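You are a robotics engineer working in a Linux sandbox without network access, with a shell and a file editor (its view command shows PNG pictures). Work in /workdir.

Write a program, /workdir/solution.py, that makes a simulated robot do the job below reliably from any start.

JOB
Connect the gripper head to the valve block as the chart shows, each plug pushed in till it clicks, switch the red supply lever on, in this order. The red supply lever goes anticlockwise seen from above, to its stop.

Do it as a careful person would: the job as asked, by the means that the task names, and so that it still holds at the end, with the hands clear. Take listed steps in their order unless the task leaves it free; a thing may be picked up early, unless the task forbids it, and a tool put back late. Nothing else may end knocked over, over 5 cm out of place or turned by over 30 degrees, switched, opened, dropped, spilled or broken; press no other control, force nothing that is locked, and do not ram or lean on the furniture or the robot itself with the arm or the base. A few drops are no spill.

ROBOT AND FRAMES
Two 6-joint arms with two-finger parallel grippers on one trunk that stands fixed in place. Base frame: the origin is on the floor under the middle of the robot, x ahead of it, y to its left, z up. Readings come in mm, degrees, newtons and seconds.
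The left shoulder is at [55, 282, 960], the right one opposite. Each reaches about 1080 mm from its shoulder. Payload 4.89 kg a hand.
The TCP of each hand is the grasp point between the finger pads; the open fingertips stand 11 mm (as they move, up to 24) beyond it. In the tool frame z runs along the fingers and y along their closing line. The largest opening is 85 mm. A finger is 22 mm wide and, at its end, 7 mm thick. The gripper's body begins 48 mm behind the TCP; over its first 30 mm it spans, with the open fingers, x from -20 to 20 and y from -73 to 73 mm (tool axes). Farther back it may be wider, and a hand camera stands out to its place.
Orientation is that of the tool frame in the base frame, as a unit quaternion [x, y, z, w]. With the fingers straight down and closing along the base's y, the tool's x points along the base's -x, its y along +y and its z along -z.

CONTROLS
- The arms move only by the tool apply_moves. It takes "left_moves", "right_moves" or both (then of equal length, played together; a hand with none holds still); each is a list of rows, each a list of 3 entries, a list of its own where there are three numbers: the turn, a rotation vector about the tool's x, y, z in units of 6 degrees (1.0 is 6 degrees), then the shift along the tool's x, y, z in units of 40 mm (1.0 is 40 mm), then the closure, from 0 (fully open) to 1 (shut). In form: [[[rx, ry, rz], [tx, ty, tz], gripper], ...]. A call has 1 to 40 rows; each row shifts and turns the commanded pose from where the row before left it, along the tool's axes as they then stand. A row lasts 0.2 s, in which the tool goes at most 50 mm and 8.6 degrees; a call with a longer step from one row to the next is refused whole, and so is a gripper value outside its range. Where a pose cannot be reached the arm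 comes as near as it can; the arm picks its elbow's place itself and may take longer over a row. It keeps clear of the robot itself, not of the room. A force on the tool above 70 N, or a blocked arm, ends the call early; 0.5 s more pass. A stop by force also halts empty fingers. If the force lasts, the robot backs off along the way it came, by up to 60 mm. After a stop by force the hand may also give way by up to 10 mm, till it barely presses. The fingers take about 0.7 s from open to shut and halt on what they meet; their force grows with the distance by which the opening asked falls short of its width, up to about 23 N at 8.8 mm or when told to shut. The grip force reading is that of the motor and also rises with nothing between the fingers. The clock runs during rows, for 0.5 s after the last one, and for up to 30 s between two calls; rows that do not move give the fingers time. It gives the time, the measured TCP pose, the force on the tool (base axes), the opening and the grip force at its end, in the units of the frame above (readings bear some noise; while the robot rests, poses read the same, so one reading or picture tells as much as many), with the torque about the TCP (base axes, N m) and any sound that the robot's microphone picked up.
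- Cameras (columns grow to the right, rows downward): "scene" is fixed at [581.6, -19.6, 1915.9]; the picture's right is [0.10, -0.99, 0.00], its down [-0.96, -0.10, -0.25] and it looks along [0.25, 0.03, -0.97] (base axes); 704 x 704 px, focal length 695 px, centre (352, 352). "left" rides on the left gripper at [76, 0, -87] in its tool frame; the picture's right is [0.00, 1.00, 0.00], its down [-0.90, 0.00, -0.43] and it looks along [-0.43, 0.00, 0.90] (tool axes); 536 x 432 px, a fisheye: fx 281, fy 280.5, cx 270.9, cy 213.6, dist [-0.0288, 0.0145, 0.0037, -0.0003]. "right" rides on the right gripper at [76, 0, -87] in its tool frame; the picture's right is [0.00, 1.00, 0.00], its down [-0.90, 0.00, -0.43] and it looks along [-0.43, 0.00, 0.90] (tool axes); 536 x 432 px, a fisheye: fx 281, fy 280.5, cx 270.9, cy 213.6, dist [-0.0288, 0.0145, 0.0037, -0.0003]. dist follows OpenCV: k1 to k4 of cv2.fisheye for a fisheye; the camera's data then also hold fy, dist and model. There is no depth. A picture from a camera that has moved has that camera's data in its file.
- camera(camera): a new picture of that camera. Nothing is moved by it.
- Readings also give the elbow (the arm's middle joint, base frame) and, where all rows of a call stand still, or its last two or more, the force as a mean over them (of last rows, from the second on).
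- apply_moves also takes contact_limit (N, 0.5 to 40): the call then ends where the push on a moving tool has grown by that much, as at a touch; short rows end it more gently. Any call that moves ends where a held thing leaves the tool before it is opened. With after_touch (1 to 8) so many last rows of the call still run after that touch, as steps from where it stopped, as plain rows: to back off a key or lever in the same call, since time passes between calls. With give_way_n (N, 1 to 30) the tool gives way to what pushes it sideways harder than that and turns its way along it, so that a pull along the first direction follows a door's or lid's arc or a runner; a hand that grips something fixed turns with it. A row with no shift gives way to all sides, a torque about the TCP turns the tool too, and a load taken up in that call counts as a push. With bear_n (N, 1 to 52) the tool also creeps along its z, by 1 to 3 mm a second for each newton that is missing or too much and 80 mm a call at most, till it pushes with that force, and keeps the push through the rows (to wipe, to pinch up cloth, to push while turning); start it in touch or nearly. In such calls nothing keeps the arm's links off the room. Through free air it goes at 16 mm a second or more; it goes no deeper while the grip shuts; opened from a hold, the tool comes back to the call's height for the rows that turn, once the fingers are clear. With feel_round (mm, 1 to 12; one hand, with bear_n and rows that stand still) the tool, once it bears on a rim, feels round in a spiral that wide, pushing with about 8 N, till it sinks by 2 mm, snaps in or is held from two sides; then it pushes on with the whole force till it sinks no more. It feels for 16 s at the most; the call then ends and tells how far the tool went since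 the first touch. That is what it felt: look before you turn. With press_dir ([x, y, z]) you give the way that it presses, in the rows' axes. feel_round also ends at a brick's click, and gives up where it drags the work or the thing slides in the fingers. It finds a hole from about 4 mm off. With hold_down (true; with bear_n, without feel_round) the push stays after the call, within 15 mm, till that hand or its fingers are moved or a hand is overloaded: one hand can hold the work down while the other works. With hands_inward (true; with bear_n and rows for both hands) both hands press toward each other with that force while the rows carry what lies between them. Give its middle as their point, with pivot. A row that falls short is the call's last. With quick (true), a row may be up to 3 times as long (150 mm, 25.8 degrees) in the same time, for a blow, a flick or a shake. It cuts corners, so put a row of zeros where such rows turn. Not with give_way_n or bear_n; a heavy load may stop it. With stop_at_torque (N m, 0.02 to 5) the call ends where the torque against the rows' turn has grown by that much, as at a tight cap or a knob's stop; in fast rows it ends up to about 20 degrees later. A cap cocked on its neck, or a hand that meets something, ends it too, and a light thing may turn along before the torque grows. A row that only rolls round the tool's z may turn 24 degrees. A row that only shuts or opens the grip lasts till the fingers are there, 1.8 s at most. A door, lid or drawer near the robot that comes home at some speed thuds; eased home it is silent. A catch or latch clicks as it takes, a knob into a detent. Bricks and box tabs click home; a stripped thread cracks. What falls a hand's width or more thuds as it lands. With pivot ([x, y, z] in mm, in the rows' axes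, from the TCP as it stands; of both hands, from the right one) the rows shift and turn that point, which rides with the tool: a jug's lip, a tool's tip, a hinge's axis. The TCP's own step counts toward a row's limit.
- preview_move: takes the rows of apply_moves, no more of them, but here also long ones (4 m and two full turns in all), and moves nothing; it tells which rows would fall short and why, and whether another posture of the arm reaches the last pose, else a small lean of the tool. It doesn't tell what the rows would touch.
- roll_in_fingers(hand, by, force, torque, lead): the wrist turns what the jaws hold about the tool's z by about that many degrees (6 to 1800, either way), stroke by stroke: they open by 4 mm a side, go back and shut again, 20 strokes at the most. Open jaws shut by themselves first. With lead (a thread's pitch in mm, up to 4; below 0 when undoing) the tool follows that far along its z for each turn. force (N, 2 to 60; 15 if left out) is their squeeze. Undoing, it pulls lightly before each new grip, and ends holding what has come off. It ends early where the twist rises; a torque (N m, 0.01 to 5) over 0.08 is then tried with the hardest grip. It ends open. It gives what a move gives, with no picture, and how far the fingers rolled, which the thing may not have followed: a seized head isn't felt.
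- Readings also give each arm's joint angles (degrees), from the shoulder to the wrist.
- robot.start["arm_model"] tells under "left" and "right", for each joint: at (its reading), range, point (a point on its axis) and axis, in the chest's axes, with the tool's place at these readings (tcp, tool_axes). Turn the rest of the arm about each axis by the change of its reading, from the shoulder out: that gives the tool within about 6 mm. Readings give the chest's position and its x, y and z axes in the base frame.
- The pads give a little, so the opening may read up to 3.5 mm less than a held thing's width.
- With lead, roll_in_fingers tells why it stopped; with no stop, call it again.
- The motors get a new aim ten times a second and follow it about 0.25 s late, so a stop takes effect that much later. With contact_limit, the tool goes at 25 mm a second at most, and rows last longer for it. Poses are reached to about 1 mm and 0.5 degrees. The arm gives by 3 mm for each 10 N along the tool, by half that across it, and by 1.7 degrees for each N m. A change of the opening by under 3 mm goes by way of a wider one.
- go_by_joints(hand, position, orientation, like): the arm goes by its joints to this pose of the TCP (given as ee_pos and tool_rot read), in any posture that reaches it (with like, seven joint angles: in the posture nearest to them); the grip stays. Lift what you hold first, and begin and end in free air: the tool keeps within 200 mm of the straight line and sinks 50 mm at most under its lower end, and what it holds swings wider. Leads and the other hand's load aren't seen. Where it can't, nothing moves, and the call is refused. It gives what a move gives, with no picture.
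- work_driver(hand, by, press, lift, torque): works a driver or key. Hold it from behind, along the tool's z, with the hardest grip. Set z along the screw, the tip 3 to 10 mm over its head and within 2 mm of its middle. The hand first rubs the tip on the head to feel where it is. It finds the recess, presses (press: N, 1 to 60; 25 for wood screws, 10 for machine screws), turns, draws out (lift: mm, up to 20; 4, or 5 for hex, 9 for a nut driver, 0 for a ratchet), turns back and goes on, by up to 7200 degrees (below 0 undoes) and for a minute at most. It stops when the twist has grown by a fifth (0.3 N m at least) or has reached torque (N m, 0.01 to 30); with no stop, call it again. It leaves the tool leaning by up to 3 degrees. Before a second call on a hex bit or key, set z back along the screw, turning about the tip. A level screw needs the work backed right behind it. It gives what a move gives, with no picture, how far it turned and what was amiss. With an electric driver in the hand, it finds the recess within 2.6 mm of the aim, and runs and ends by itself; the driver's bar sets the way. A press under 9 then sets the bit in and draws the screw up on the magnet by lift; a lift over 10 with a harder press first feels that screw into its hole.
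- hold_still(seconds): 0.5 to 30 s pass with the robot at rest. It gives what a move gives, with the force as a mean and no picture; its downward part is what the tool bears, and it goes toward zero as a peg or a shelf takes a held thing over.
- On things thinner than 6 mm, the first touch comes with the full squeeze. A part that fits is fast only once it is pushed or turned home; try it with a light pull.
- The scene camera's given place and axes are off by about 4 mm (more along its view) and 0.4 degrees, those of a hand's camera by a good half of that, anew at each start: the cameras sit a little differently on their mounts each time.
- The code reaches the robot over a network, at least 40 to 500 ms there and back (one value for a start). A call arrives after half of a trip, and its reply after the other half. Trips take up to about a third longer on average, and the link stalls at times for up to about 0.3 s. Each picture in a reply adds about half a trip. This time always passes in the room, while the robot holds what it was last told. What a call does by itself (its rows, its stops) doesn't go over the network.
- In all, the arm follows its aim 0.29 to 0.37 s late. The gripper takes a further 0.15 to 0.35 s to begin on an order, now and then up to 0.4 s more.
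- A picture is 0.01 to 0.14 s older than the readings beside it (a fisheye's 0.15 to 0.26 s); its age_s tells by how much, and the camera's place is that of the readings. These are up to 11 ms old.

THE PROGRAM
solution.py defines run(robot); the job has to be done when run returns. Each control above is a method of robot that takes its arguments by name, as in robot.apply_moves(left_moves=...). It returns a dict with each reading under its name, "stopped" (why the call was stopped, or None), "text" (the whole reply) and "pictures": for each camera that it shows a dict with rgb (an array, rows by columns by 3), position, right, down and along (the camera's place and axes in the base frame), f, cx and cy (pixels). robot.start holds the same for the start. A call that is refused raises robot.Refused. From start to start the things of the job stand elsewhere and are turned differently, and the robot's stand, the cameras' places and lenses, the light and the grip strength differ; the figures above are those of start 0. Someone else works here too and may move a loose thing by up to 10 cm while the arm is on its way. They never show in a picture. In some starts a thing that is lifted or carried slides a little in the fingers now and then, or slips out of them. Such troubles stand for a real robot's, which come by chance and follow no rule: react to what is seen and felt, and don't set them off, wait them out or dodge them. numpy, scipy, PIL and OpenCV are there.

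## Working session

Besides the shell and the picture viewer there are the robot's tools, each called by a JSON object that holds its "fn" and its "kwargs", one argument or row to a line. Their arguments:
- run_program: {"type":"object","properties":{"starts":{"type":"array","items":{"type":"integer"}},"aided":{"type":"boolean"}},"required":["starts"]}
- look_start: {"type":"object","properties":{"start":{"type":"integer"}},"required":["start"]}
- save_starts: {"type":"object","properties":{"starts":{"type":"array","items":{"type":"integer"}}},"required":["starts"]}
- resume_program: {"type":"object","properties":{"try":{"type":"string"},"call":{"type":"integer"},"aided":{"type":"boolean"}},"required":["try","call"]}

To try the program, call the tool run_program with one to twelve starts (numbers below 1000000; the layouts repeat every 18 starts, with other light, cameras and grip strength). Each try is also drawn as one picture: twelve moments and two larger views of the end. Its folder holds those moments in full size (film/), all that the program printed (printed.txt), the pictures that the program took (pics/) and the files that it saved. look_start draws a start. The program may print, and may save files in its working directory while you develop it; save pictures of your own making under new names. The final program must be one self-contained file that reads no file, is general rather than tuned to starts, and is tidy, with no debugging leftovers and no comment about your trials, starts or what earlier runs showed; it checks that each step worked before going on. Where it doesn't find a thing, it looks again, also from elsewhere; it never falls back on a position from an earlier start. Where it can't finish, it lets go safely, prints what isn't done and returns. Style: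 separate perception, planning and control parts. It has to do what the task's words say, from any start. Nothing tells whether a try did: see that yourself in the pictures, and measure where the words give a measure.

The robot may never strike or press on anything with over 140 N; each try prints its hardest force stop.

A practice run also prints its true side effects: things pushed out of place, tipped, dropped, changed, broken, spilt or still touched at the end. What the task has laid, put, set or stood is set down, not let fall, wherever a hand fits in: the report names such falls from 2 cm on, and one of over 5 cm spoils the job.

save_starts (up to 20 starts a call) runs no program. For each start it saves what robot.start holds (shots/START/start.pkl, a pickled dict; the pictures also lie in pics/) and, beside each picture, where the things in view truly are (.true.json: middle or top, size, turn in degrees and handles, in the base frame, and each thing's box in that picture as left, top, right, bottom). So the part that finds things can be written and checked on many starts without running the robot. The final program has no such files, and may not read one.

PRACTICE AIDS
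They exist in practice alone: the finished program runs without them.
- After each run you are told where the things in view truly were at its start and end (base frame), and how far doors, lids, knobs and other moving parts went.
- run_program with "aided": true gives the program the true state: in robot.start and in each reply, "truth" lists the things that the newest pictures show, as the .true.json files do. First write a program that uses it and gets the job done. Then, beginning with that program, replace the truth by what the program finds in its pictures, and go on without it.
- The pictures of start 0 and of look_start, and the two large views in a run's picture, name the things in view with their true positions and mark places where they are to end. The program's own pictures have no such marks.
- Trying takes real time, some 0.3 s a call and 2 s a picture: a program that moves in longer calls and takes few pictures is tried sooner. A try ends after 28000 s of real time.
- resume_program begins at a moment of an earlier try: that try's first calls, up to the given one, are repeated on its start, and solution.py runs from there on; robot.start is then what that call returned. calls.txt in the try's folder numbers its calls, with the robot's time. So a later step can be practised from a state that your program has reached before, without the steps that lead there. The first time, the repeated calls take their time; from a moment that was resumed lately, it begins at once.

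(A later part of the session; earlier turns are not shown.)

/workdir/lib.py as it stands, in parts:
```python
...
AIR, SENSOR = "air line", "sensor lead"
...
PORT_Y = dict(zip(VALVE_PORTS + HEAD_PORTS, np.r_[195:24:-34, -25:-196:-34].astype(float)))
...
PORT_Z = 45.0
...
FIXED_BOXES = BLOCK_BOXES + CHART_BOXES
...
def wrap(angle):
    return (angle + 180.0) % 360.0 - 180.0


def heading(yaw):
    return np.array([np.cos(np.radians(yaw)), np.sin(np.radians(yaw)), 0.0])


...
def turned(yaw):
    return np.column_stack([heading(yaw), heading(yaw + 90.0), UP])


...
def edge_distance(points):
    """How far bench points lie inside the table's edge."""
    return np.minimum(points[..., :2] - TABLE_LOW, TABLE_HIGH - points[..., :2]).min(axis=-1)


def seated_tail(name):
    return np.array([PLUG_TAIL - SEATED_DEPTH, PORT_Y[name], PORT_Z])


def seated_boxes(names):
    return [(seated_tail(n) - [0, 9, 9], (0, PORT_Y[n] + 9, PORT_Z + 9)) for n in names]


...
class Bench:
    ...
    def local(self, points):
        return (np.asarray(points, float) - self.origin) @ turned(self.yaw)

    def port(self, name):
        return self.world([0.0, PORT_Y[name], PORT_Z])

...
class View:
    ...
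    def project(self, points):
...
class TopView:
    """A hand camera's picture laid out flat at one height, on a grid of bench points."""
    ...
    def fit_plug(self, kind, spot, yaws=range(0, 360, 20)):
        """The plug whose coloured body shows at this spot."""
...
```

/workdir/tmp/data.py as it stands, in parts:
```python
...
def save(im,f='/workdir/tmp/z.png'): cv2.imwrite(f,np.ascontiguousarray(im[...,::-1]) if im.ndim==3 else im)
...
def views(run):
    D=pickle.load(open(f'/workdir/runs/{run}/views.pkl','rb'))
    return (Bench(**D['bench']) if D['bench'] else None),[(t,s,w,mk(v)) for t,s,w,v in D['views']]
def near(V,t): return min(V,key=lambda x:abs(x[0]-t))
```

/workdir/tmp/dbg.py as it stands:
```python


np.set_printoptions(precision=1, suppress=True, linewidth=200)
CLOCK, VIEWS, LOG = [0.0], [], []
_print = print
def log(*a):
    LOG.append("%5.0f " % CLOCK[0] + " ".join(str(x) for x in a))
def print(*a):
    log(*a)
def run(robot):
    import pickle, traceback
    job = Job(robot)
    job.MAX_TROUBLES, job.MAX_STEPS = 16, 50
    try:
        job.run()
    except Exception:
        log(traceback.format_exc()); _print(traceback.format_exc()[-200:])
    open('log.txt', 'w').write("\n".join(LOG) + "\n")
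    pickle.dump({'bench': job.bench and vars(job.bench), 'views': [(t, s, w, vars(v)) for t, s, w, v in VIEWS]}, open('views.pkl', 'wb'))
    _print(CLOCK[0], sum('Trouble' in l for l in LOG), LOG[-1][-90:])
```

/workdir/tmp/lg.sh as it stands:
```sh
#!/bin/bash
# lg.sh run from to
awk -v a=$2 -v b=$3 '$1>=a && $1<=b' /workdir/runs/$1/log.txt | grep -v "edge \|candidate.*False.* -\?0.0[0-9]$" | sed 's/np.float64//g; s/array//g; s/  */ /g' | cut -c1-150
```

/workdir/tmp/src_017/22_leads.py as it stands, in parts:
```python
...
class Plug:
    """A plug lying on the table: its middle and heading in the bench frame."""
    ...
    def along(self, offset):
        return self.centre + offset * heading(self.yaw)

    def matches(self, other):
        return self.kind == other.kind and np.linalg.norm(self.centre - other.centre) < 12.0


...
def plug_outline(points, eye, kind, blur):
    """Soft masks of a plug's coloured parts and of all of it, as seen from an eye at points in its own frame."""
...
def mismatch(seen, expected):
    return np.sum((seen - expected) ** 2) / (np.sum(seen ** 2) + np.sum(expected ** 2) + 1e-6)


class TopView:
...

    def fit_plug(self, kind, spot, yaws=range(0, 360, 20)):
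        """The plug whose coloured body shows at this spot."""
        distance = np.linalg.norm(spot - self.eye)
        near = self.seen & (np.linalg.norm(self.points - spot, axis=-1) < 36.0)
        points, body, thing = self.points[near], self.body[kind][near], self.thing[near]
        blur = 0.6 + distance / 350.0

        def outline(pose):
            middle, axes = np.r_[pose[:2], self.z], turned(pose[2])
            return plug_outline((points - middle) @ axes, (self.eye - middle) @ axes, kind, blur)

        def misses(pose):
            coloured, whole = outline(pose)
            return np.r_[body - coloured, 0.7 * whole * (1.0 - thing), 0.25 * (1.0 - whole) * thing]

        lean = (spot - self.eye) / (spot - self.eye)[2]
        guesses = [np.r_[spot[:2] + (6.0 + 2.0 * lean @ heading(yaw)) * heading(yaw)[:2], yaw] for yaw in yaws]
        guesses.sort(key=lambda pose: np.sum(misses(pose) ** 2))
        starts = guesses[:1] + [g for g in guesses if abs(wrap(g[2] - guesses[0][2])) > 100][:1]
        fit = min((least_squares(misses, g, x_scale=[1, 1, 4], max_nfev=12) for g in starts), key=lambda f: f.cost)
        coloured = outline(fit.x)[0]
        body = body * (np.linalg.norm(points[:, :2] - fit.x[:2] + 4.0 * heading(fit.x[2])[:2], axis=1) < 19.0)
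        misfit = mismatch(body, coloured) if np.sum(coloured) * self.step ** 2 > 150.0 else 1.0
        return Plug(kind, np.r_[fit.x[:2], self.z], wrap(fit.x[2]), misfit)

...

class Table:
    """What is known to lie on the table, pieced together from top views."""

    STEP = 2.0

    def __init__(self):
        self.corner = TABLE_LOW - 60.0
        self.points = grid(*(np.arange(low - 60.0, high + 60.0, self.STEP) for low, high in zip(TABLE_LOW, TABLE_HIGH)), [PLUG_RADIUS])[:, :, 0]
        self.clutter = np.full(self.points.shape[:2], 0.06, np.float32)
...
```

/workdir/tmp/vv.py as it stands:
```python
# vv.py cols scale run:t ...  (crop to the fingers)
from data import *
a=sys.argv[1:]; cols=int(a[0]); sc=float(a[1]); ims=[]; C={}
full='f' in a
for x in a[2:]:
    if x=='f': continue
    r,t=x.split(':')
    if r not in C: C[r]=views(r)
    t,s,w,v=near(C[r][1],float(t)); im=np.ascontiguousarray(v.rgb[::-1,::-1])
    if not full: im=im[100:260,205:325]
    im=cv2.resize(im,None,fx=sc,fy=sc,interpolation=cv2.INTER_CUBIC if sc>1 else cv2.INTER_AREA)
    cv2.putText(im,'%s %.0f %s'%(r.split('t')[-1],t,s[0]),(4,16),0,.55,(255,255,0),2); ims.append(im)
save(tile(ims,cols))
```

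View /workdir/tmp/z.png

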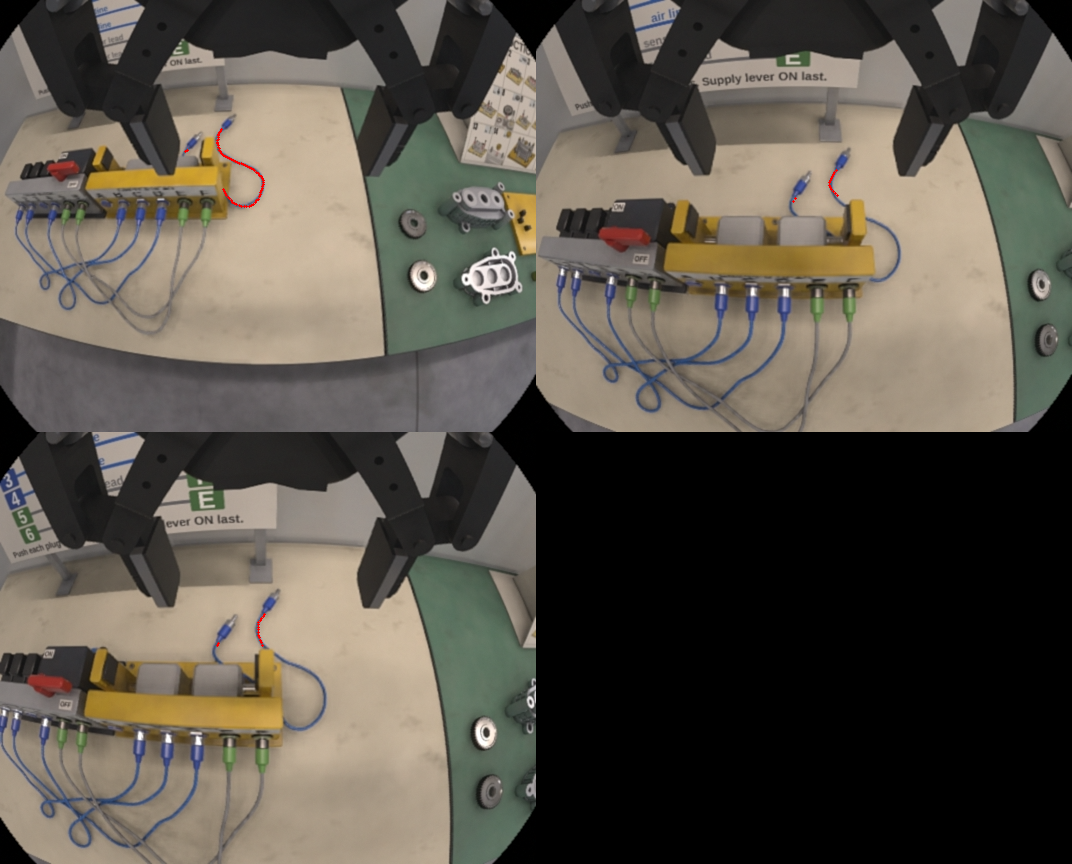

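```bash
cd /workdir && tmp/lg.sh 018_start18 325 378; tmp/lg.sh 018_start35 1184 1226; cd tmp; python3 - <<'E'
from data import *
for r,a,c in (('018_start18',325,385),('018_start35',1184,1240)):
    b,V=views(r); print([round(t) for t,_,_,_ in V if a<t<c])
E
```

```text
 326 pushed depth 12.9 [-15.1 3.5 0.4] heard: snap
 330 Port B: clicked in.
 332 candidate [-140.7 126. 7. ] 117 True [ True False False] 3.10
 332 candidate [-73.4 244.2 7. ] -37 False [False False True] -0.97
 332 candidate [ 3.1 237.8 7. ] -29 False [False False True] -1.10
 332 END 1 left [-140.7 126. 7. ] yaw 117 tilt 10 twist 0 cost 0.1
 339 hover (([-0.6, 2.8, 0. ]), 1, (0.04)) (np.float32(0.9), 0.0)
 339 crowding 0.00
 342 above [ 3.4 0.8 -0.7] [-0.1 0.1 -0.3]
 343 lowered [ 1.2 -1.7 1.1] [ 0. -0.6 0. ] None
 346 shut 14.1 [-0.7 0.6 0. ]
 352 gauge (([-0. , -0.3]), (-13.1), (0.013)) 14.1
 362 probe 0.0 0.0 tip [3.6 0.4 1.5] [-0.3 -0.1 0.2] tilt 23
 365 further from 14.8 [-5.8 0.4 -8.2]
 366 pushed depth 14.9 [-13.2 -0.7 -7.1] 
 366 seen [-8. 0.1 0. ] 14.864859094808889
 377 STOP stopped in row 13 (left hand): the force on the tool changed by as much as was asked; the commanded pose now l
 377 shoved 4.633017561674883 [-2.9 1.2 0.8] 
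 378 Trouble: the plug in port 1 didn't click
 1184 candidate [ -99.4 -192. 7. ] 132 True [False] 1.72
 1184 END E right [ -99.4 -192. 7. ] yaw 132 tilt 0 twist 0 cost 3.3
 1192 hover (([-1.3, -0.1, 0. ]), 2, (0.03)) (np.float32(2.2), 0.0)
 1192 crowding 0.11
 1194 above [-0.3 0.4 -2.9] [ 0.2 -0.1 0.1]
 1196 lowered [ 0.8 -0.3 0.5] [ 0.5 -0.2 1.7] None
 1197 shut 13.8 [0.1 0.3 0.3]
 1207 gauge (([0.6, 1. ]), (-15.3), (0.026)) 13.8
 1210 gauge (([1.1, 0.8]), (-15.0), (0.003)) 13.8
 1220 probe 0.0 0.0 tip [2.8 0.6 0.7] [-1. 0.2 -0.6] tilt 15
 1223 further from 10.5 [-17.3 -1. -3.7]
 1225 pushed depth 16.6 [-8.5 1.2 -8.3] 
 1225 seen [-12.8 0. 0. ] 16.586559949614728
[332, 339, 352, 366, 383]
[1184, 1192, 1207, 1210, 1225, 1235]
```

```bash
cd /workdir/tmp && python3 vv.py 4 2.2 018_start18:339 018_start18:352 018_start18:366 018_start18:122 018_start35:1192 018_start35:1210 018_start35:1225 018_start35:1395 && cp z.png z1.png && python3 vv.py 2 1.0 f 018_start18:339 018_start18:383 018_start35:1192 018_start35:1225
```

```text
(no output)
```

View /workdir/tmp/z1.png

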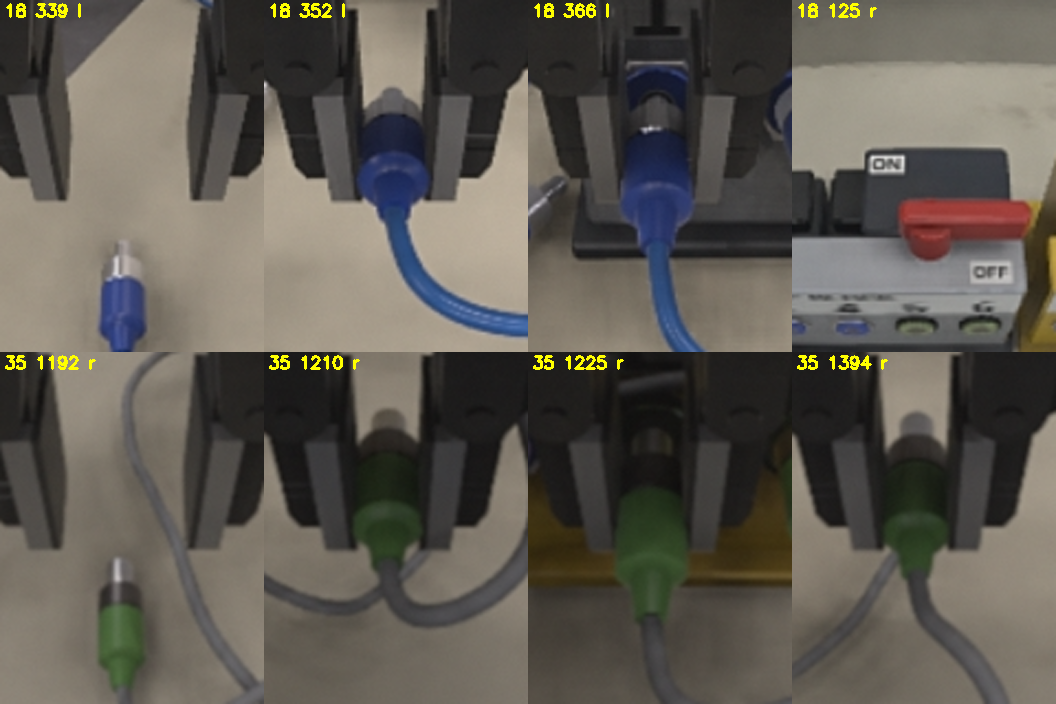

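View /workdir/tmp/z.png

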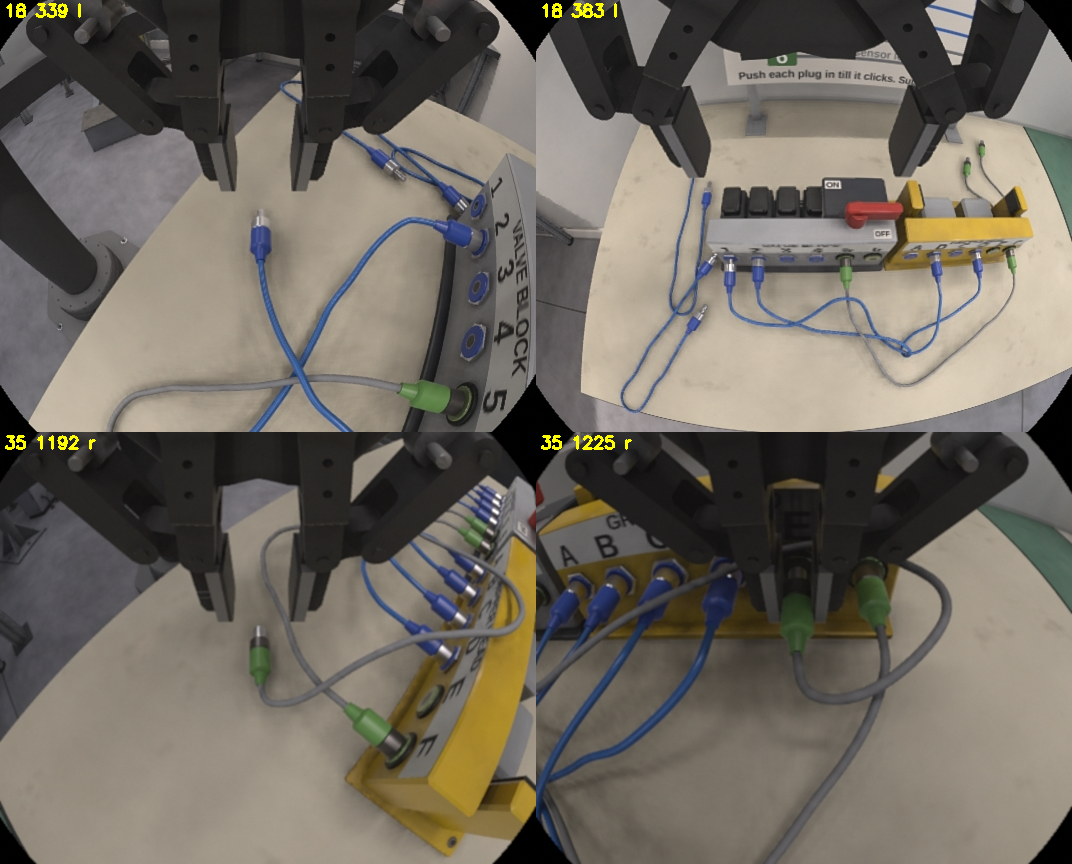

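```bash
cd /workdir && grep -H -B1 -A0 "shoved" runs/0*/log.txt | grep -v "^--" | sed 's/runs.//; s/.log.txt//; s/  */ /g' | cut -c1-130; echo; grep -h "pushed depth" runs/01[3-8]*/log.txt | awk '{print ($0 ~ /snap/)}' | sort | uniq -c; python3 - <<'E'
import re,glob,numpy as np
rows=[]
for f in sorted(glob.glob('/workdir/runs/01[3-8]*/log.txt')):
    p=None
    for l in open(f):
        l=re.sub(r'np.float\d+|array','',l); l=re.sub(r' +',' ',l)
        m=re.search(r'gauge \(\(\[ ?(\S+) ?, (\S+) ?\]\), \((\S+)\)',l)
        if m: p=float(m[3]); first=True
        m=re.search(r'probe.*tilt (\d+)',l)
        if m: tilt=m[1]
        m=re.search(r'pushed depth (\S+) \[(.*?)\]',l)
        if m and first:
            first=False
            if abs(p)>6 or 'snap' not in l: print(f.split('/')[3],l.split()[0],p,tilt,m[1],m[2],'snap' in l)
E
cd tmp; python3 - <<'E'
from data import *
b,V=views('018_start18'); t,s,w,v=near(V,383)
q=v.project(b.port('1')).astype(int)
save(cv2.resize(np.ascontiguousarray(v.rgb[q[1]-60:q[1]+30,q[0]-70:q[0]+40][::-1,::-1]),None,fx=5,fy=5,interpolation=cv2.INTER_CUBIC))
top=TopView(v,b,np.array([-20,110,0.]),130.,.8,z=PORT_Z)
for n in '12': print(top.fit_plug(AIR,seated_tail(n)+[16,0,0],[0.]))
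E
```

```text
008_start0- 648 pushed depth 4.2 [-3.6 0.5 1.3] True
008_start0: 658 shoved [10.9 0.9 -1.1] [0.4 0.6 0.2] False
008_start1- 532 pushed depth 11.3 [-20.1 2.4 -2.3] False
008_start1: 541 shoved [11.3 -1.4 2.3] [ 0.3 -0.1 -0.1] False
008_start10- 561 pushed depth 2.6 [-1.8 -0.2 -0.5] True
008_start10: 570 shoved [10.2 0.2 -0.3] [ 0.5 -0. -0.1] False
008_start16- 351 pushed depth 5.5 [-2.3 -2.3 -0.5] True
008_start16: 360 shoved [ 1.4 -1. -1.7] [-24.7 2. 2.1] heard: snap False
008_start16- 529 pushed depth 1.9 [-3.1 -0.3 0.3] True
008_start16: 537 shoved [10.1 -0.6 -1.4] [ 0.1 -0.4 -0.3] False
008_start2- 527 pushed depth 11.5 [-18.6 2.1 4.8] False
008_start2: 537 shoved [ 1.6 -0.6 -2.6] [-26.7 0.7 -0.2] heard: snap False
009_start16- 902 STOP stopped in row 14 (left hand): the force on the tool changed by as much as was asked; the commanded pose now
009_start16: 902 shoved 2.6083554379205154 [-2.3 0.7 2.7] heard: snap
013_start11- 292 seen [-1.7 0.2 0. ] 12.126808264514414
013_start11: 305 shoved -0.6918873082727401 [-16.8 1.1 2.1] 
013_start4- 501 seen [-0.6 -0.2 0. ] 9.008912196928417
013_start4: 510 shoved -0.9746017215983045 [-18.4 3.3 1.2] heard: snap
013_start6- 728 seen [-3.9 0.8 0. ] 11.197674405744033
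013_start6: 738 shoved -0.4754310027007449 [-22.7 -0.5 1.7] heard: snap
013_start8- 370 seen [-0.6 -0.4 0. ] 12.292104160220248
013_start8: 380 shoved -1.6104940686465596 [-14.4 -0.4 0.7] heard: snap
017_start17- 1445 ports 1 -0.9 -0.4 -1 0.04; 2 -3.1 -0.6 2 0.03; 3 0.6 -0.1 -0 0.03; 4 -0.5 -0.4 0 0.03; 5 0.4 -0.5 1 0.02; 6 -0.1
017_start17: 1458 shoved -0.5221755888728836 [-21.6 1.5 1.8] 
018_start18- 377 STOP stopped in row 13 (left hand): the force on the tool changed by as much as was asked; the commanded pose now
018_start18: 377 shoved 4.633017561674883 [-2.9 1.2 0.8] 

     22 0
    287 1
013_start11 116 29.5 12 12.2 -17.6 3.5 2.8 True
013_start11 292 -3.0 13 12.1 -11.3 -0.2 2.9 False
013_start11 707 14.6 10 13.4 -12.2 1.4 -1.9 True
013_start4 436 10.6 0 2.2 -4.9 -0.5 2.4 False
013_start4 501 -8.5 0 9.0 -0.9 0.4 -1.5 False
013_start5 688 38.5 12 12.5 -15.1 1.8 0.8 True
013_start6 459 15.8 0 4.2 -3.9 0.8 0.1 False
013_start6 474 -0.7 0 4.2 -2.2 1.1 -0.6 False
013_start6 492 2.1 0 4.4 -2.5 1.5 0.4 False
013_start6 593 17.9 2 5.2 -0.2 0.1 0.  False
013_start6 608 2.2 0 5.0 -1.1 -0. -0.2 False
013_start6 625 2.5 0 5.2 -1.9 -0.1 -0.4 False
013_start6 728 -9.9 18 11.2 -16.7 -2.1 2.2 False
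013_start8 370 -3.6 14 12.3 -10.1 -0.5 -3.5 False
013_start8 468 8.5 11 13.6 -11.1 0.2 -0.5 True
013_start9 415 32.2 7 13.1 -13.2 2.5 -0.6 True
013_start9 653 50.9 11 13.2 -14.3 2.3 0.  True
017_start15 461 -9.8 20 16.5 -10.5 3. -1.5 True
017_start15 569 -17.2 27 16.2 -8.7 1.8 0.7 True
017_start17 623 7.1 3 13.4 -7.9 -2.2 -3.4 True
017_start6 516 17.8 0 4.8 -0.9 0.7 -1.5 False
018_start18 366 -13.1 23 14.9 -13.2 -0.7 -7.1 False
018_start19 706 6.3 14 16.3 -9.6 0. -1.7 True
018_start34 720 -7.1 7 12.7 -8.7 -0.7 -4.8 True
018_start35 600 7.0 3 13.9 -11.2 1.6 -1.4 True
018_start35 896 -6.8 17 14.1 -8.5 -0.3 0.3 True
018_start35 1225 -15.0 15 16.6 -8.5 1.2 -8.3 False
Plug(kind='air line', centre=array([-18.83, 193.07,  45.  ]), yaw=np.float64(0.9507239748319876), misfit=np.float64(0.029848752713633825), since=0, seen=0)
Plug(kind='air line', centre=array([-11.52, 160.01,  45.  ]), yaw=np.float64(1.5055078935233723), misfit=np.float64(0.030900083706443992), since=0, seen=0)
```

View /workdir/tmp/z.png

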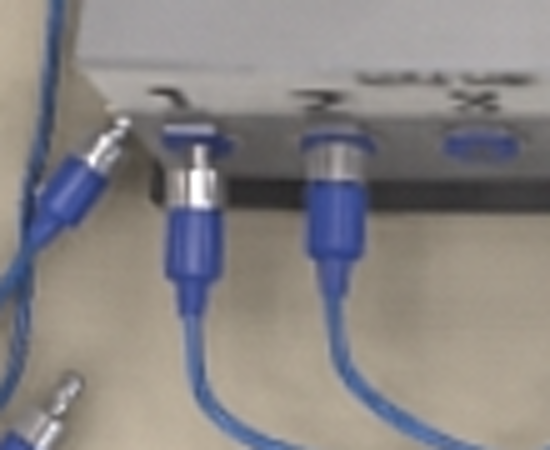

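```bash
cd /workdir && tmp/lg.sh 018_start18 820 1000; cd tmp; python3 vv.py 3 0.8 f 018_start18:829 018_start18:905 018_start18:914 018_start18:961 018_start18:1000 018_start18:1004
```

```text
 821 Port 3: clicked in.
 832 DRAG right [ 114.2 -269. 7. ] yaw 40 tilt 20 cost 1.4 to [-138.3 -350.2 19. ]
 838 above [-1.5 -0.7 -2.4] [ 0.2 -0.1 -0.1]
 839 lowered [-1.3 -0.2 0.8] [ 0.4 0.2 -0.3] None
 841 STOP stopped in row 4 (right hand): the force on the tool changed by as much as was asked; the commanded pose now l
 842 pinched 3.0 [-0.2 -1.1 0.1]
 909 LEAD 6 right [ -37.3 -327.4 7. ] yaw -22 tilt 10 twist 0 cost 4.7 Q [-105. -240. 7.] plugs 1
 914 hover (([ 1.1, -0.4, 0. ]), -2, (0.11)) (np.float32(5.0), 0.0)
 914 crowding 0.01
 916 above [1.5 6.5 0.4] [ 0. -0. 0.2]
 918 STOP stopped in row 4 (right hand): the force on the tool changed by as much as was asked; the commanded pose now l
 918 lowered [-0.3 3. 12.6] [-0.4 -0.1 1.3] stopped in row 4 (right hand): the force on the tool changed by as much as was asked; the commanded pose n
 918 Trouble: the fingers met something above the table
 926 LEAD 6 right [ -36.5 -327.3 7. ] yaw -21 tilt 0 twist 0 cost 7.4 Q [-115. -195. 7.] plugs 2
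 930 hover (([ 0.3, -0.4, 0. ]), -2, (0.1)) (np.float32(7.5), 0.0)
 930 crowding 0.05
 933 above [ 1.7 0.2 -2. ] [-0.2 -0.1 -0.2]
 934 STOP stopped in row 3 (right hand): the force on the tool changed by as much as was asked; the commanded pose now l
 934 lowered [ 1.4 -0.2 12.8] [-0.9 0.5 2.8] stopped in row 3 (right hand): the force on the tool changed by as much as was asked; the commanded pose 
 934 Trouble: the fingers met something above the table
 943 LEAD 6 right [ -36.8 -327.6 7. ] yaw -22 tilt 20 twist 0 cost 9.1 Q [-115. -195. 7.] plugs 2
 947 hover (([0.9, 0.2, 0. ]), -2, (0.1)) (np.float32(8.8), 0.0)
 947 crowding 0.01
 950 above [-1.5 -1.5 -0.5] [0.1 0.1 0.1]
 951 STOP stopped in row 4 (right hand): the force on the tool changed by as much as was asked; the commanded pose now l
 951 lowered [ 0.6 -0.3 12.7] [0.2 1. 1.3] stopped in row 4 (right hand): the force on the tool changed by as much as was asked; the commanded pose no
 951 Trouble: the fingers met something above the table
 964 DRAG right [ -84.9 -282.9 7. ] yaw 16 tilt 10 cost 2.2 to [ 3.5 -357.2 19. ]
 970 above [-2.7 -0.2 -2.7] [-0.3 0.2 -0.4]
 972 lowered [ 1.9 -0.6 1. ] [-0.5 0.2 -0.6] None
 974 STOP stopped in row 3 (right hand): the force on the tool changed by as much as was asked; the commanded pose now l
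 976 pinched 3.9 [0.5 0. 0.2]
```

View /workdir/tmp/z.png

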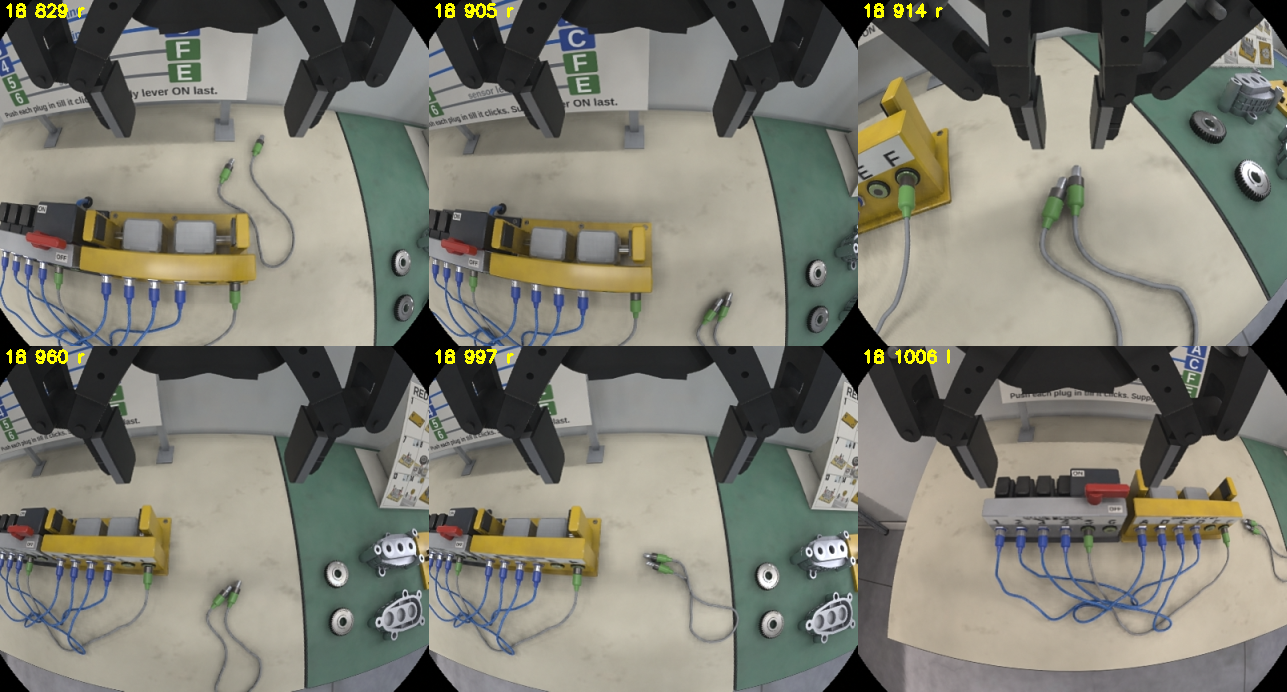

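```bash
cd /workdir && grep -H "laid.*None None" runs/01[78]*/log.txt | sed 's/runs.//; s/.log.txt//; s/  */ /g' | cut -c1-80; cd tmp; python3 vv.py 3 0.8 f $(cd ..; grep -H "laid.*None None" runs/018*/log.txt | sed 's/runs.//; s/.log.txt: */:/' | awk '{print $1}' | awk 'NR<=20' | sed -n '1p;2p;3p;4p;5p;6p;7p;8p;9p')
```

```text
017_start17: 321 laid [ -65. -330. 7.] None None
017_start17: 1345 laid [-105. -255. 7.] None None
018_start18: 627 laid [-65. 330. 7.] None None
018_start19: 195 laid [-105. -195. 7.] None None
018_start19: 307 laid [ -85. -285. 7.] None None
018_start25: 374 laid [-105. -195. 7.] None None
018_start35: 301 laid [ -65. -330. 7.] None None
018_start35: 1069 laid [ -95. -255. 7.] None None
018_start35: 1092 laid [-105. -255. 7.] None None
018_start35: 1116 laid [-105. -240. 7.] None None
018_start35: 1139 laid [-105. -255. 7.] None None
018_start35: 1161 laid [-105. -255. 7.] None None
```

View /workdir/tmp/z.png

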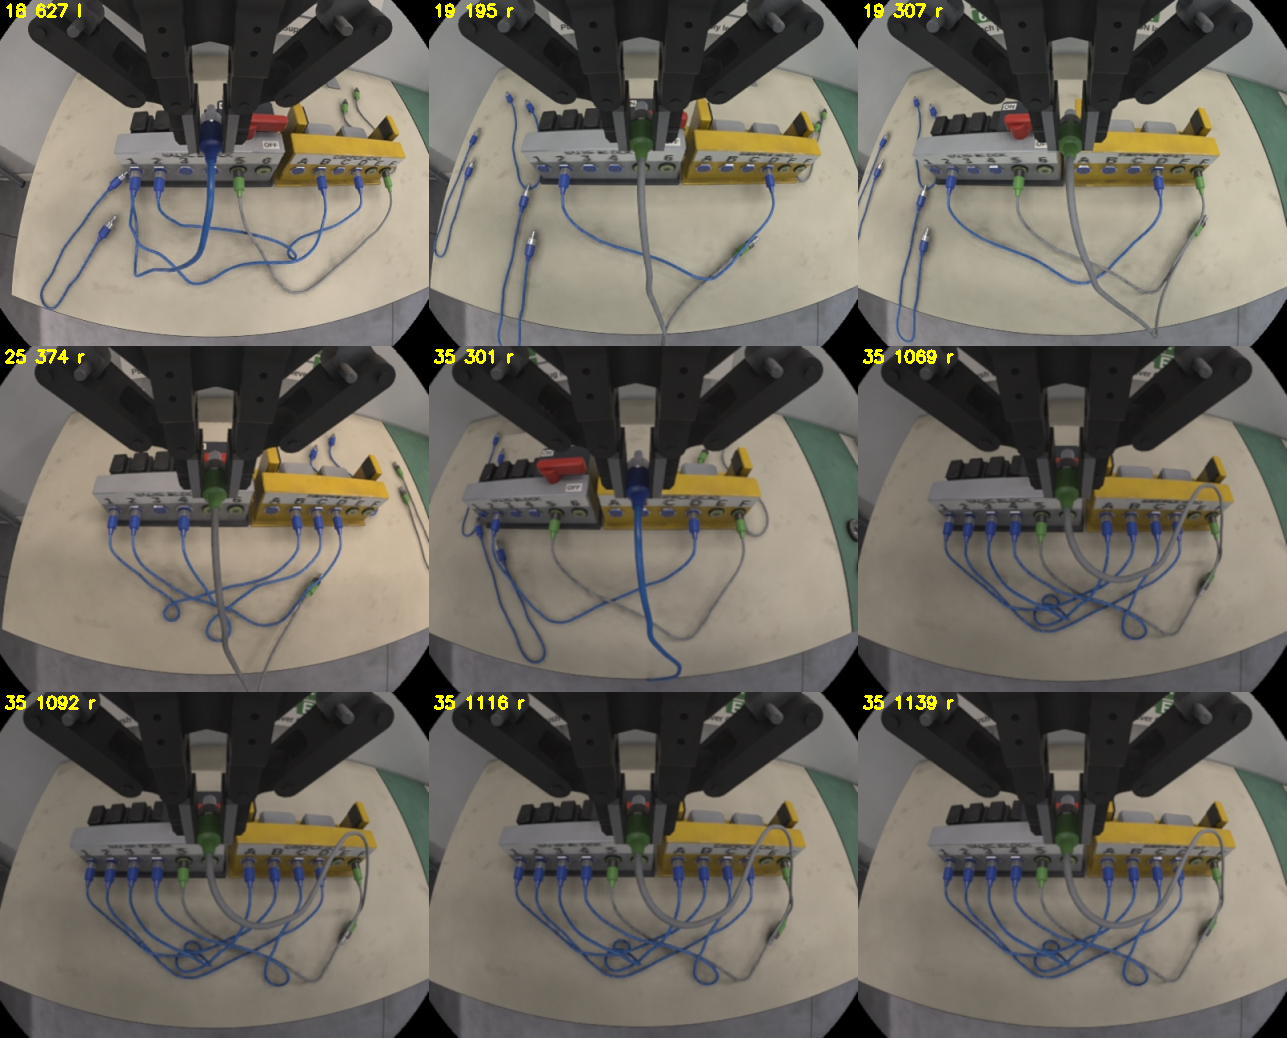

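```bash
cd /workdir && tmp/sum.sh 018_start19 018_start2[0136789] 018_start34 | grep -E "==|\*|lay.*lay|\] \[.*\] \[|cr0\.[1-9]" | cut -c1-200
```

```text
== 018_start19
161 L5r (68,-384) t10 c0.4 layNoneNone lay-11,41,-72/0.2 G(0.8,-0.6,p-2.8) [3.7 -0.3 -1.3] P13.1/-15.3
274 L6r (175,-392) t20 c1.0 layNoneNone lay-11,58,-68/0.1 G(1.2,-0.4,p-1.7) [4.4 -0.3 0.] P14.0/-8.9
== 018_start20
254 L6r (20,-345) t10 c2.0 lay-5,-51,71/0.5 G(0.8,-0.2,p4.9,d0.046) G(0.9,-0.1,p-2.4) [1.7 -0.8 1.3] [3.7 -0.3 -1.5] [1.3 -0.3 -4.1] [1.6 -1.9 -0.7] [5.4 -0.1 -1.5] P14.3/-15.6
526 L4l (208,234) t20 c7.2 cr0.11 lay-19,-45,23/2.0 G(2.1,0.2,p1.0) [3.6 0.1 -0.3] P13.0/-9.4
  * 626 DRAG right [ -2.9 -281.2 7. ] yaw 13 tilt 10 cost 1.4 to [-141. -372. 19.]
  * 640 pinched 2.7 [0.6 0.1 0.6]
== 018_start21
163 L5r (175,-345) t10 c0.5 lay7,66,-83/4.0 lay-8,50,-90/0.1 G(-0.0,-0.2,p-2.8) [3.5 0. -0.4] P12.8/-10.4
490 LAl (117,403) t10 c0.1 lay-19,-68,70/3.3 lay-11,-45,71/1.0 G(-0.4,0.3,p-0.7) [2.7 0.6 0.] P12.5/-16.6
629 LCl (117,260) t30 c6.5 lay19,-34,57/5.4 lay2,-32,72/4.7 lay2,-31,71/4.6 G(2.2,0.2,p-0.6) [3.3 0.2 0.5] P13.2/-8.6
== 018_start23
148 L5r (123,-358) t10 c0.1 lay-10,120,-59/4.4 lay-12,46,-73/0.1 G(1.0,-0.5,p-2.6) [2.9 -0.1 -0.6] P13.8/-11.5
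358 LCr (-26,290) t10 c4.0 cr0.23 lay-14,25,-67/0.2 G(-0.1,-0.3,p-2.1) [3.1 0.1 -0.9] P12.6/-15.
575 L6r (8,-402) t10 c4.3 cr0.06 lay-6,86,103/5.9 lay21,-30,61/6.9 lay-2,50,103/2.4 G(3.1,-0.4,p-5.3) [3. -0. -0.8] P13.3/-12.5
== 018_start26
68 L2r (-32,232) t20 c1.0 cr0.11 lay1,30,-68/0.3 G(0.9,-0.6,p-1.2) [3.6 0.2 -0.5] P13.2/-13.7
219 EBr (-103,-88) t10 c2.9 cr0.22
  * 235 Trouble: the right arm's move ended early: stopped in row 5 (right hand): the force on the tool changed by as much as was asked; the commanded pos
248 EBr (-109,-83) t0 c4.9 cr0.24 G(-0.5,-0.7,p-1.5) [2.9 0.3 -0.6] P12.5/-16.5
== 018_start27
461 L4l (117,402) t10 c1.2 cr0.04 lay-4,-23,72/0.5 G(0.8,0.4,p-1.7) [0.3 -1.5 -0.4] [0.3 -0.4 -3.8] [0.2 -0. 1.7] [0.4 -1.6 -1.3] [2.6 0.5 -0.8] P13.1/-10.5
582 L3l (-37,236) t20 c5.0 cr0.29 lay-6,-28,66/0.7 G(1.6,-0.2,p-0.3) [3.2 -0.1 -0.6] P13.9/-11.
== 018_start28
258 LBl (-3,285) t10 c0.2 lay6,-3,84/3.2 lay45,-74,61/5.5 lay-10,-32,72/0.2 G(0.1,-0.3,p-1.4) [2.8 0.4 -0.5] P13.5/-12.5
== 018_start29
246 L6r (-12,-373) t10 c1.1 lay-89,84,-87/6.8 lay36,62,121/10.7 lay-12,-52,75/0.3 G(-0.2,0.4,p-3.4) [3.1 -0.4 -1.2] P13.1/-12.7
510 LCr (-85,114) t10 c4.5 cr0.19 lay37,-34,-69/0.0 G(2.5,0.3,p5.4) [3.3 -0.5 -1.2] P13.3/-8.5
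  * 615 DRAG right [ 30.5 -259.7 7. ] yaw 6 tilt 40 cost 8.4 to [-141. -372. 19.]
  * 627 pinched 3.4 [ 0.7 -0.5 0.2]
  * 731 Trouble: the plug has slipped out of the fingers
== 018_start34
182 L5r (0,-390) t30 c2.5 lay25,-69,54/3.7 lay-6,94,-67/0.3 G(1.6,0.2,p-0.8) [3.1 0.9 -0.5] P13.9/-8.5
491 L4r (120,-298) t40 c5.7 lay15,-96,43/6.7 lay-5,-89,55/3.6 G(0.5,-0.2,p-1.2) [2.8 -0.6 -0.7] P11.9/-17.
  * 785 DRAG right [ -7.3 -270.9 7. ] yaw 18 tilt 10 cost 0.8 to [-135.1 -372. 19. ]
  * 797 pinched 3.1 [-0.2 0. -0.1]
```

```bash
cd /workdir && python3 - <<'E'
import re
p='src/22_leads.py'; s=open(p).read()
a=s.index('    def fit_plug(self, kind, spot'); b=s.index('class Table:')
s=s[:a]+'''    def _fit(self, kind, spot, guesses):
        """The plugs round a spot, fitted from the best of some guesses.  A guess gives (x, y, yaw) for each plug."""
        near = self.seen & (np.linalg.norm(self.points - spot, axis=-1) < 36.0)
        points, body, thing = self.points[near], self.body[kind][near], self.thing[near]
        blur = 0.6 + np.linalg.norm(spot - self.eye) / 350.0

        def posed(x):
            return [Plug(kind, np.r_[pose[:2], self.z], wrap(pose[2])) for pose in np.reshape(x, (-1, 3))]

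        def outline(x):
            return np.max([plug_outline((points - plug.centre) @ turned(plug.yaw), (self.eye - plug.centre) @ turned(plug.yaw), kind, blur)
                           for plug in posed(x)], axis=0)

        def misses(x):
            coloured, whole = outline(x)
            return np.r_[body - coloured, 0.7 * whole * (1.0 - thing), 0.25 * (1.0 - whole) * thing]

        guesses = sorted(guesses, key=lambda x: np.sum(misses(x) ** 2))
        starts = guesses[:1] + [x for x in guesses if abs(wrap(x[2] - guesses[0][2])) > 100][:1]
        fit = min((least_squares(misses, x, x_scale=np.resize([1, 1, 4], len(x)), max_nfev=12) for x in starts), key=lambda f: f.cost)
        plugs, coloured = posed(fit.x), outline(fit.x)[0]
        body = body * np.any([np.linalg.norm(points - plug.along(-4.0), axis=1) < 19.0 for plug in plugs], axis=0)
        for plug in plugs:
            plug.misfit = mismatch(body, coloured) if np.sum(coloured) * self.step ** 2 > 150.0 * len(plugs) else 1.0
        return plugs

    def _guess(self, spot, yaw):
        lean = (spot - self.eye) / (spot - self.eye)[2]
        return np.r_[spot[:2] + (6.0 + 2.0 * lean @ heading(yaw)) * heading(yaw)[:2], yaw]

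    def fit_plug(self, kind, spot, yaws=range(0, 360, 20)):
        """The plug whose coloured body shows at this spot."""
        return self._fit(kind, spot, [self._guess(spot, yaw) for yaw in yaws])[0]

    def fit_pair(self, kind, spot):
        """Two plugs whose bodies touch near this spot; none where too little of their colour shows."""
        body = self.body[kind] * (np.linalg.norm(self.points - spot, axis=-1) < 26.0)
        if body.sum() * self.step ** 2 < 480.0:
            return []
        spot = np.average(self.points, axis=(0, 1), weights=np.dstack([body] * 3))
        offsets = [(7.5 * heading(yaw + 90.0) + stagger * heading(yaw), yaw) for yaw in range(0, 360, 24) for stagger in (-6.0, 0.0, 6.0)]
        return self._fit(kind, spot, [np.r_[self._guess(spot + offset, yaw), self._guess(spot - offset, yaw + turn)]
                                      for offset, yaw in offsets for turn in (0.0, 180.0)])

    def plugs(self):
        found = []
        for kind in (AIR, SENSOR):
            blob = cv2.GaussianBlur(self.body[kind], (0, 0), 3.5 / self.step)
            peaks = (blob > 0.55) & (blob == ndimage.maximum_filter(blob, int(13 / self.step)))
            for spot in self.points[peaks & (edge_distance(self.points) > -60.0)]:
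                plug = self.fit_plug(kind, spot)
                pair = self.fit_pair(kind, spot) if plug.misfit > 0.1 else []
                found += pair if pair and pair[0].misfit < 0.5 * min(plug.misfit, 0.2) else [plug]
        found.sort(key=lambda plug: plug.misfit)
        return [plug for k, plug in enumerate(found) if plug.misfit < 0.2 and not any(plug.matches(p) for p in found[:k])]


'''+s[b:]
open(p,'w').write(s)
E
./build.sh tmp/dbg.py; cd tmp; cat > pair.py <<'E'
from data import *
b,V=views('018_start18'); ims=[]
seated=set(PORT_Y)-{'6','E'}
for tt in (905,914,926,960,997,1025,1028,1070):
    t,s,w,v=near(V,tt); t0=time.time()
    top=TopView(v,b,b.local(v.position)+[60,0,0],330,1.5,w,FIXED_BOXES+seated_boxes(seated))
    f=top.plugs()
    print(round(t),s,[(p.kind[0],p.centre[:2].round(),round(p.yaw),round(p.misfit,2)) for p in f],'%.2f s'%(time.time()-t0))
print([b.local(np.array(p)) for p in ([842,-349,737],[825,-352,737])])
E
python3 pair.py | sed 's/np.float64//g; s/array//g'
```

```text
905 right [('s', ([ -42., -308.]), -40, (0.03)), ('s', ([ -37., -328.]), -24, (0.03))] 3.16 s
914 right [('s', ([ -41., -308.]), -40, (0.02)), ('s', ([ -36., -328.]), -24, (0.02)), ('s', ([ -52., -320.]), 152, (0.08))] 2.17 s
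926 right [('s', ([ -36., -327.]), -21, (0.07)), ('s', ([ -51., -321.]), 156, (0.08)), ('s', ([ -41., -307.]), -42, (0.08))] 1.05 s
960 right [('s', ([ -52., -321.]), 156, (0.08)), ('s', ([ -41., -307.]), -41, (0.08)), ('s', ([ -37., -328.]), -22, (0.09))] 1.00 s
997 right [('s', ([  12., -323.]), 66, (0.03)), ('s', ([  27., -319.]), 81, (0.03))] 1.16 s
1028 right [('s', ([  12., -322.]), 68, (0.03)), ('s', ([  28., -319.]), 82, (0.03)), ('s', ([  25., -335.]), -105, (0.08))] 1.29 s
1028 right [('s', ([  12., -322.]), 68, (0.03)), ('s', ([  28., -319.]), 82, (0.03)), ('s', ([  25., -335.]), -105, (0.08))] 1.40 s
1073 right [('s', ([  12., -322.]), 67, (0.03)), ('s', ([  28., -319.]), 81, (0.03)), ('s', ([  25., -335.]), -106, (0.07))] 1.32 s
[([  29.57, -318.5 ,    7.68]), ([  12.57, -321.5 ,    7.68])]
```

```bash
cd /workdir && python3 - <<'E'
p='src/22_leads.py'; s=open(p).read()
s=s.replace("np.linalg.norm(self.centre - other.centre) < 12.0","np.linalg.norm(self.along(-6.0) - other.along(-6.0)) < 11.0")
s=s.replace("if plug.misfit > 0.1 else []","if plug.misfit > 0.05 else []").replace("pair[0].misfit < 0.5 * min(plug.misfit, 0.2)","pair[0].misfit < min(0.65 * plug.misfit, 0.1)")
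open(p,'w').write(s)
E
./build.sh tmp/dbg.py; cd tmp; python3 pair.py | sed 's/np.float64//g; s/array//g'
cat > pair2.py <<'E'
from data import *
# how often does a pair fit win in ordinary views?
n=0;hits=0
orig=TopView.fit_pair
def spy(self,kind,spot):
    r=orig(self,kind,spot)
    if r: S.append((kind[0],spot[:2].round(),round(r[0].misfit,2),round(self.fit_plug(kind,spot).misfit,2),np.linalg.norm(r[0].along(-6)-r[1].along(-6)).round()))
    return r
TopView.fit_pair=spy
for run in sys.argv[1:]:
    b,V=views(run)
    for t,s,w,v in V:
        if w>80 and b.local(v.position)[2]>300 and t>50:
            S=[]; TopView(v,b,b.local(v.position)+[60,0,0],330,1.5,w).plugs(); n+=1
            for x in S:
                hits+=1
                if x[2]<min(.65*x[3],.1): print(run,round(t),x)
print(n,hits)
E
time python3 pair2.py 018_start35 017_start17 018_start27 | sed 's/np.float64//g; s/array//g'
```

```text
905 right [('s', ([ -42., -308.]), -40, (0.03)), ('s', ([ -37., -328.]), -24, (0.03))] 2.75 s
914 right [('s', ([ -41., -308.]), -40, (0.02)), ('s', ([ -36., -328.]), -24, (0.02))] 1.45 s
926 right [('s', ([ -36., -327.]), -21, (0.07)), ('s', ([ -41., -307.]), -42, (0.08))] 1.01 s
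960 right [('s', ([ -52., -321.]), 156, (0.08)), ('s', ([ -41., -307.]), -41, (0.08))] 1.02 s
997 right [('s', ([  12., -323.]), 66, (0.03)), ('s', ([  27., -319.]), 81, (0.03))] 1.29 s
1028 right [('s', ([  12., -322.]), 68, (0.03)), ('s', ([  28., -319.]), 82, (0.03))] 1.20 s
1028 right [('s', ([  12., -322.]), 68, (0.03)), ('s', ([  28., -319.]), 82, (0.03))] 1.17 s
1073 right [('s', ([  12., -322.]), 67, (0.03)), ('s', ([  28., -319.]), 81, (0.03))] 1.59 s
[([  29.57, -318.5 ,    7.68]), ([  12.57, -321.5 ,    7.68])]
018_start35 382 ('a', ([ -6., 228.]), (0.05), (0.09), (18.0))
018_start35 395 ('a', ([-10., 230.]), (0.04), (0.1), (22.0))
018_start35 452 ('a', ([-12., 228.]), (0.04), (0.11), (22.0))
018_start35 620 ('a', ([-11., 229.]), (0.07), (0.12), (21.0))
017_start17 424 ('a', ([-11., 231.]), (0.04), (0.09), (23.0))
017_start17 472 ('a', ([ -9., 194.]), (0.04), (0.08), (13.0))
017_start17 486 ('a', ([-11., 230.]), (0.04), (0.08), (23.0))
017_start17 630 ('a', ([ -9., 193.]), (0.04), (0.08), (13.0))
017_start17 645 ('a', ([ -6., 208.]), (0.04), (0.09), (22.0))
017_start17 725 ('a', ([ -9., 193.]), (0.04), (0.07), (12.0))
017_start17 725 ('a', ([ -7., 232.]), (0.06), (0.11), (14.0))
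017_start17 795 ('a', ([ -7., 194.]), (0.04), (0.07), (12.0))
017_start17 795 ('a', ([ -7., 233.]), (0.06), (0.11), (14.0))
017_start17 857 ('a', ([ -8., 193.]), (0.04), (0.07), (13.0))
173 46
real	3m8.560s
user	2m57.761s
sys	0m16.032s
```

```bash
cd /workdir/tmp; cat > pair3.py <<'E'
from data import *
b,V=views('018_start18')
seated=set(PORT_Y)-{'6','E'}
for tt in (905,926,960):
    t,s,w,v=near(V,tt)
    top=TopView(v,b,b.local(v.position)+[60,0,0],330,1.5,w,FIXED_BOXES+seated_boxes(seated))
    for spot in ([-44,-325,7.],[-45,-304,7.]):
        spot=np.array(spot); body=top.body[SENSOR]*(np.linalg.norm(top.points-spot,axis=-1)<26)
        print(tt,body.sum()*1.5**2,top.fit_pair(SENSOR,spot), top.fit_plug(SENSOR,spot))
E
python3 pair3.py | sed 's/np.float64//g; s/array//g; s/, since=0, seen=0//g; s/kind=.sensor lead., //g'
```

```text
905 492.64252 [Plug(centre=([ -41.61, -307.82,    7.  ]), yaw=(-40.08568560747085), misfit=(0.027221759929420702)), Plug(centre=([ -37.3 , -327.56,    7.  ]), yaw=(-23.86782147033921), misfit=(0.027221759929420702))] Plug(centre=([ -37.22, -327.35,    7.  ]), yaw=(-23.179963542465316), misfit=(0.11306597481070998))
905 563.90533 [Plug(centre=([ -41.8, -308. ,    7. ]), yaw=(-41.842877769280506), misfit=(0.07483663275843837)), Plug(centre=([ -49.37, -315.74,    7.  ]), yaw=(119.9544692729362), misfit=(0.07483663275843837))] Plug(centre=([ -41.88, -308.32,    7.  ]), yaw=(-42.61142933568709), misfit=(0.2108248889120952))
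926 477.0594 [] Plug(centre=([ -36.5 , -327.31,    7.  ]), yaw=(-21.369256169417667), misfit=(0.07270286075636646))
926 532.98584 [Plug(centre=([ -51.48, -321.1 ,    7.  ]), yaw=(156.54878446753537), misfit=(0.08044495730509788)), Plug(centre=([ -41.46, -307.35,    7.  ]), yaw=(-41.46818532861715), misfit=(0.08044495730509788))] Plug(centre=([ -41.52, -307.43,    7.  ]), yaw=(-41.93756392389861), misfit=(0.19368370736692514))
960 478.2173 [] Plug(centre=([ -36.61, -327.53,    7.  ]), yaw=(-21.871851134492886), misfit=(0.09082140951531795))
960 536.98584 [Plug(centre=([ -51.45, -321.15,    7.  ]), yaw=(156.03157602425142), misfit=(0.07842363107753648)), Plug(centre=([ -41.19, -307.46,    7.  ]), yaw=(-41.43491224864778), misfit=(0.07842363107753648))] Plug(centre=([ -41.24, -307.52,    7.  ]), yaw=(-41.77449709485899), misfit=(0.17855225826303064))
```

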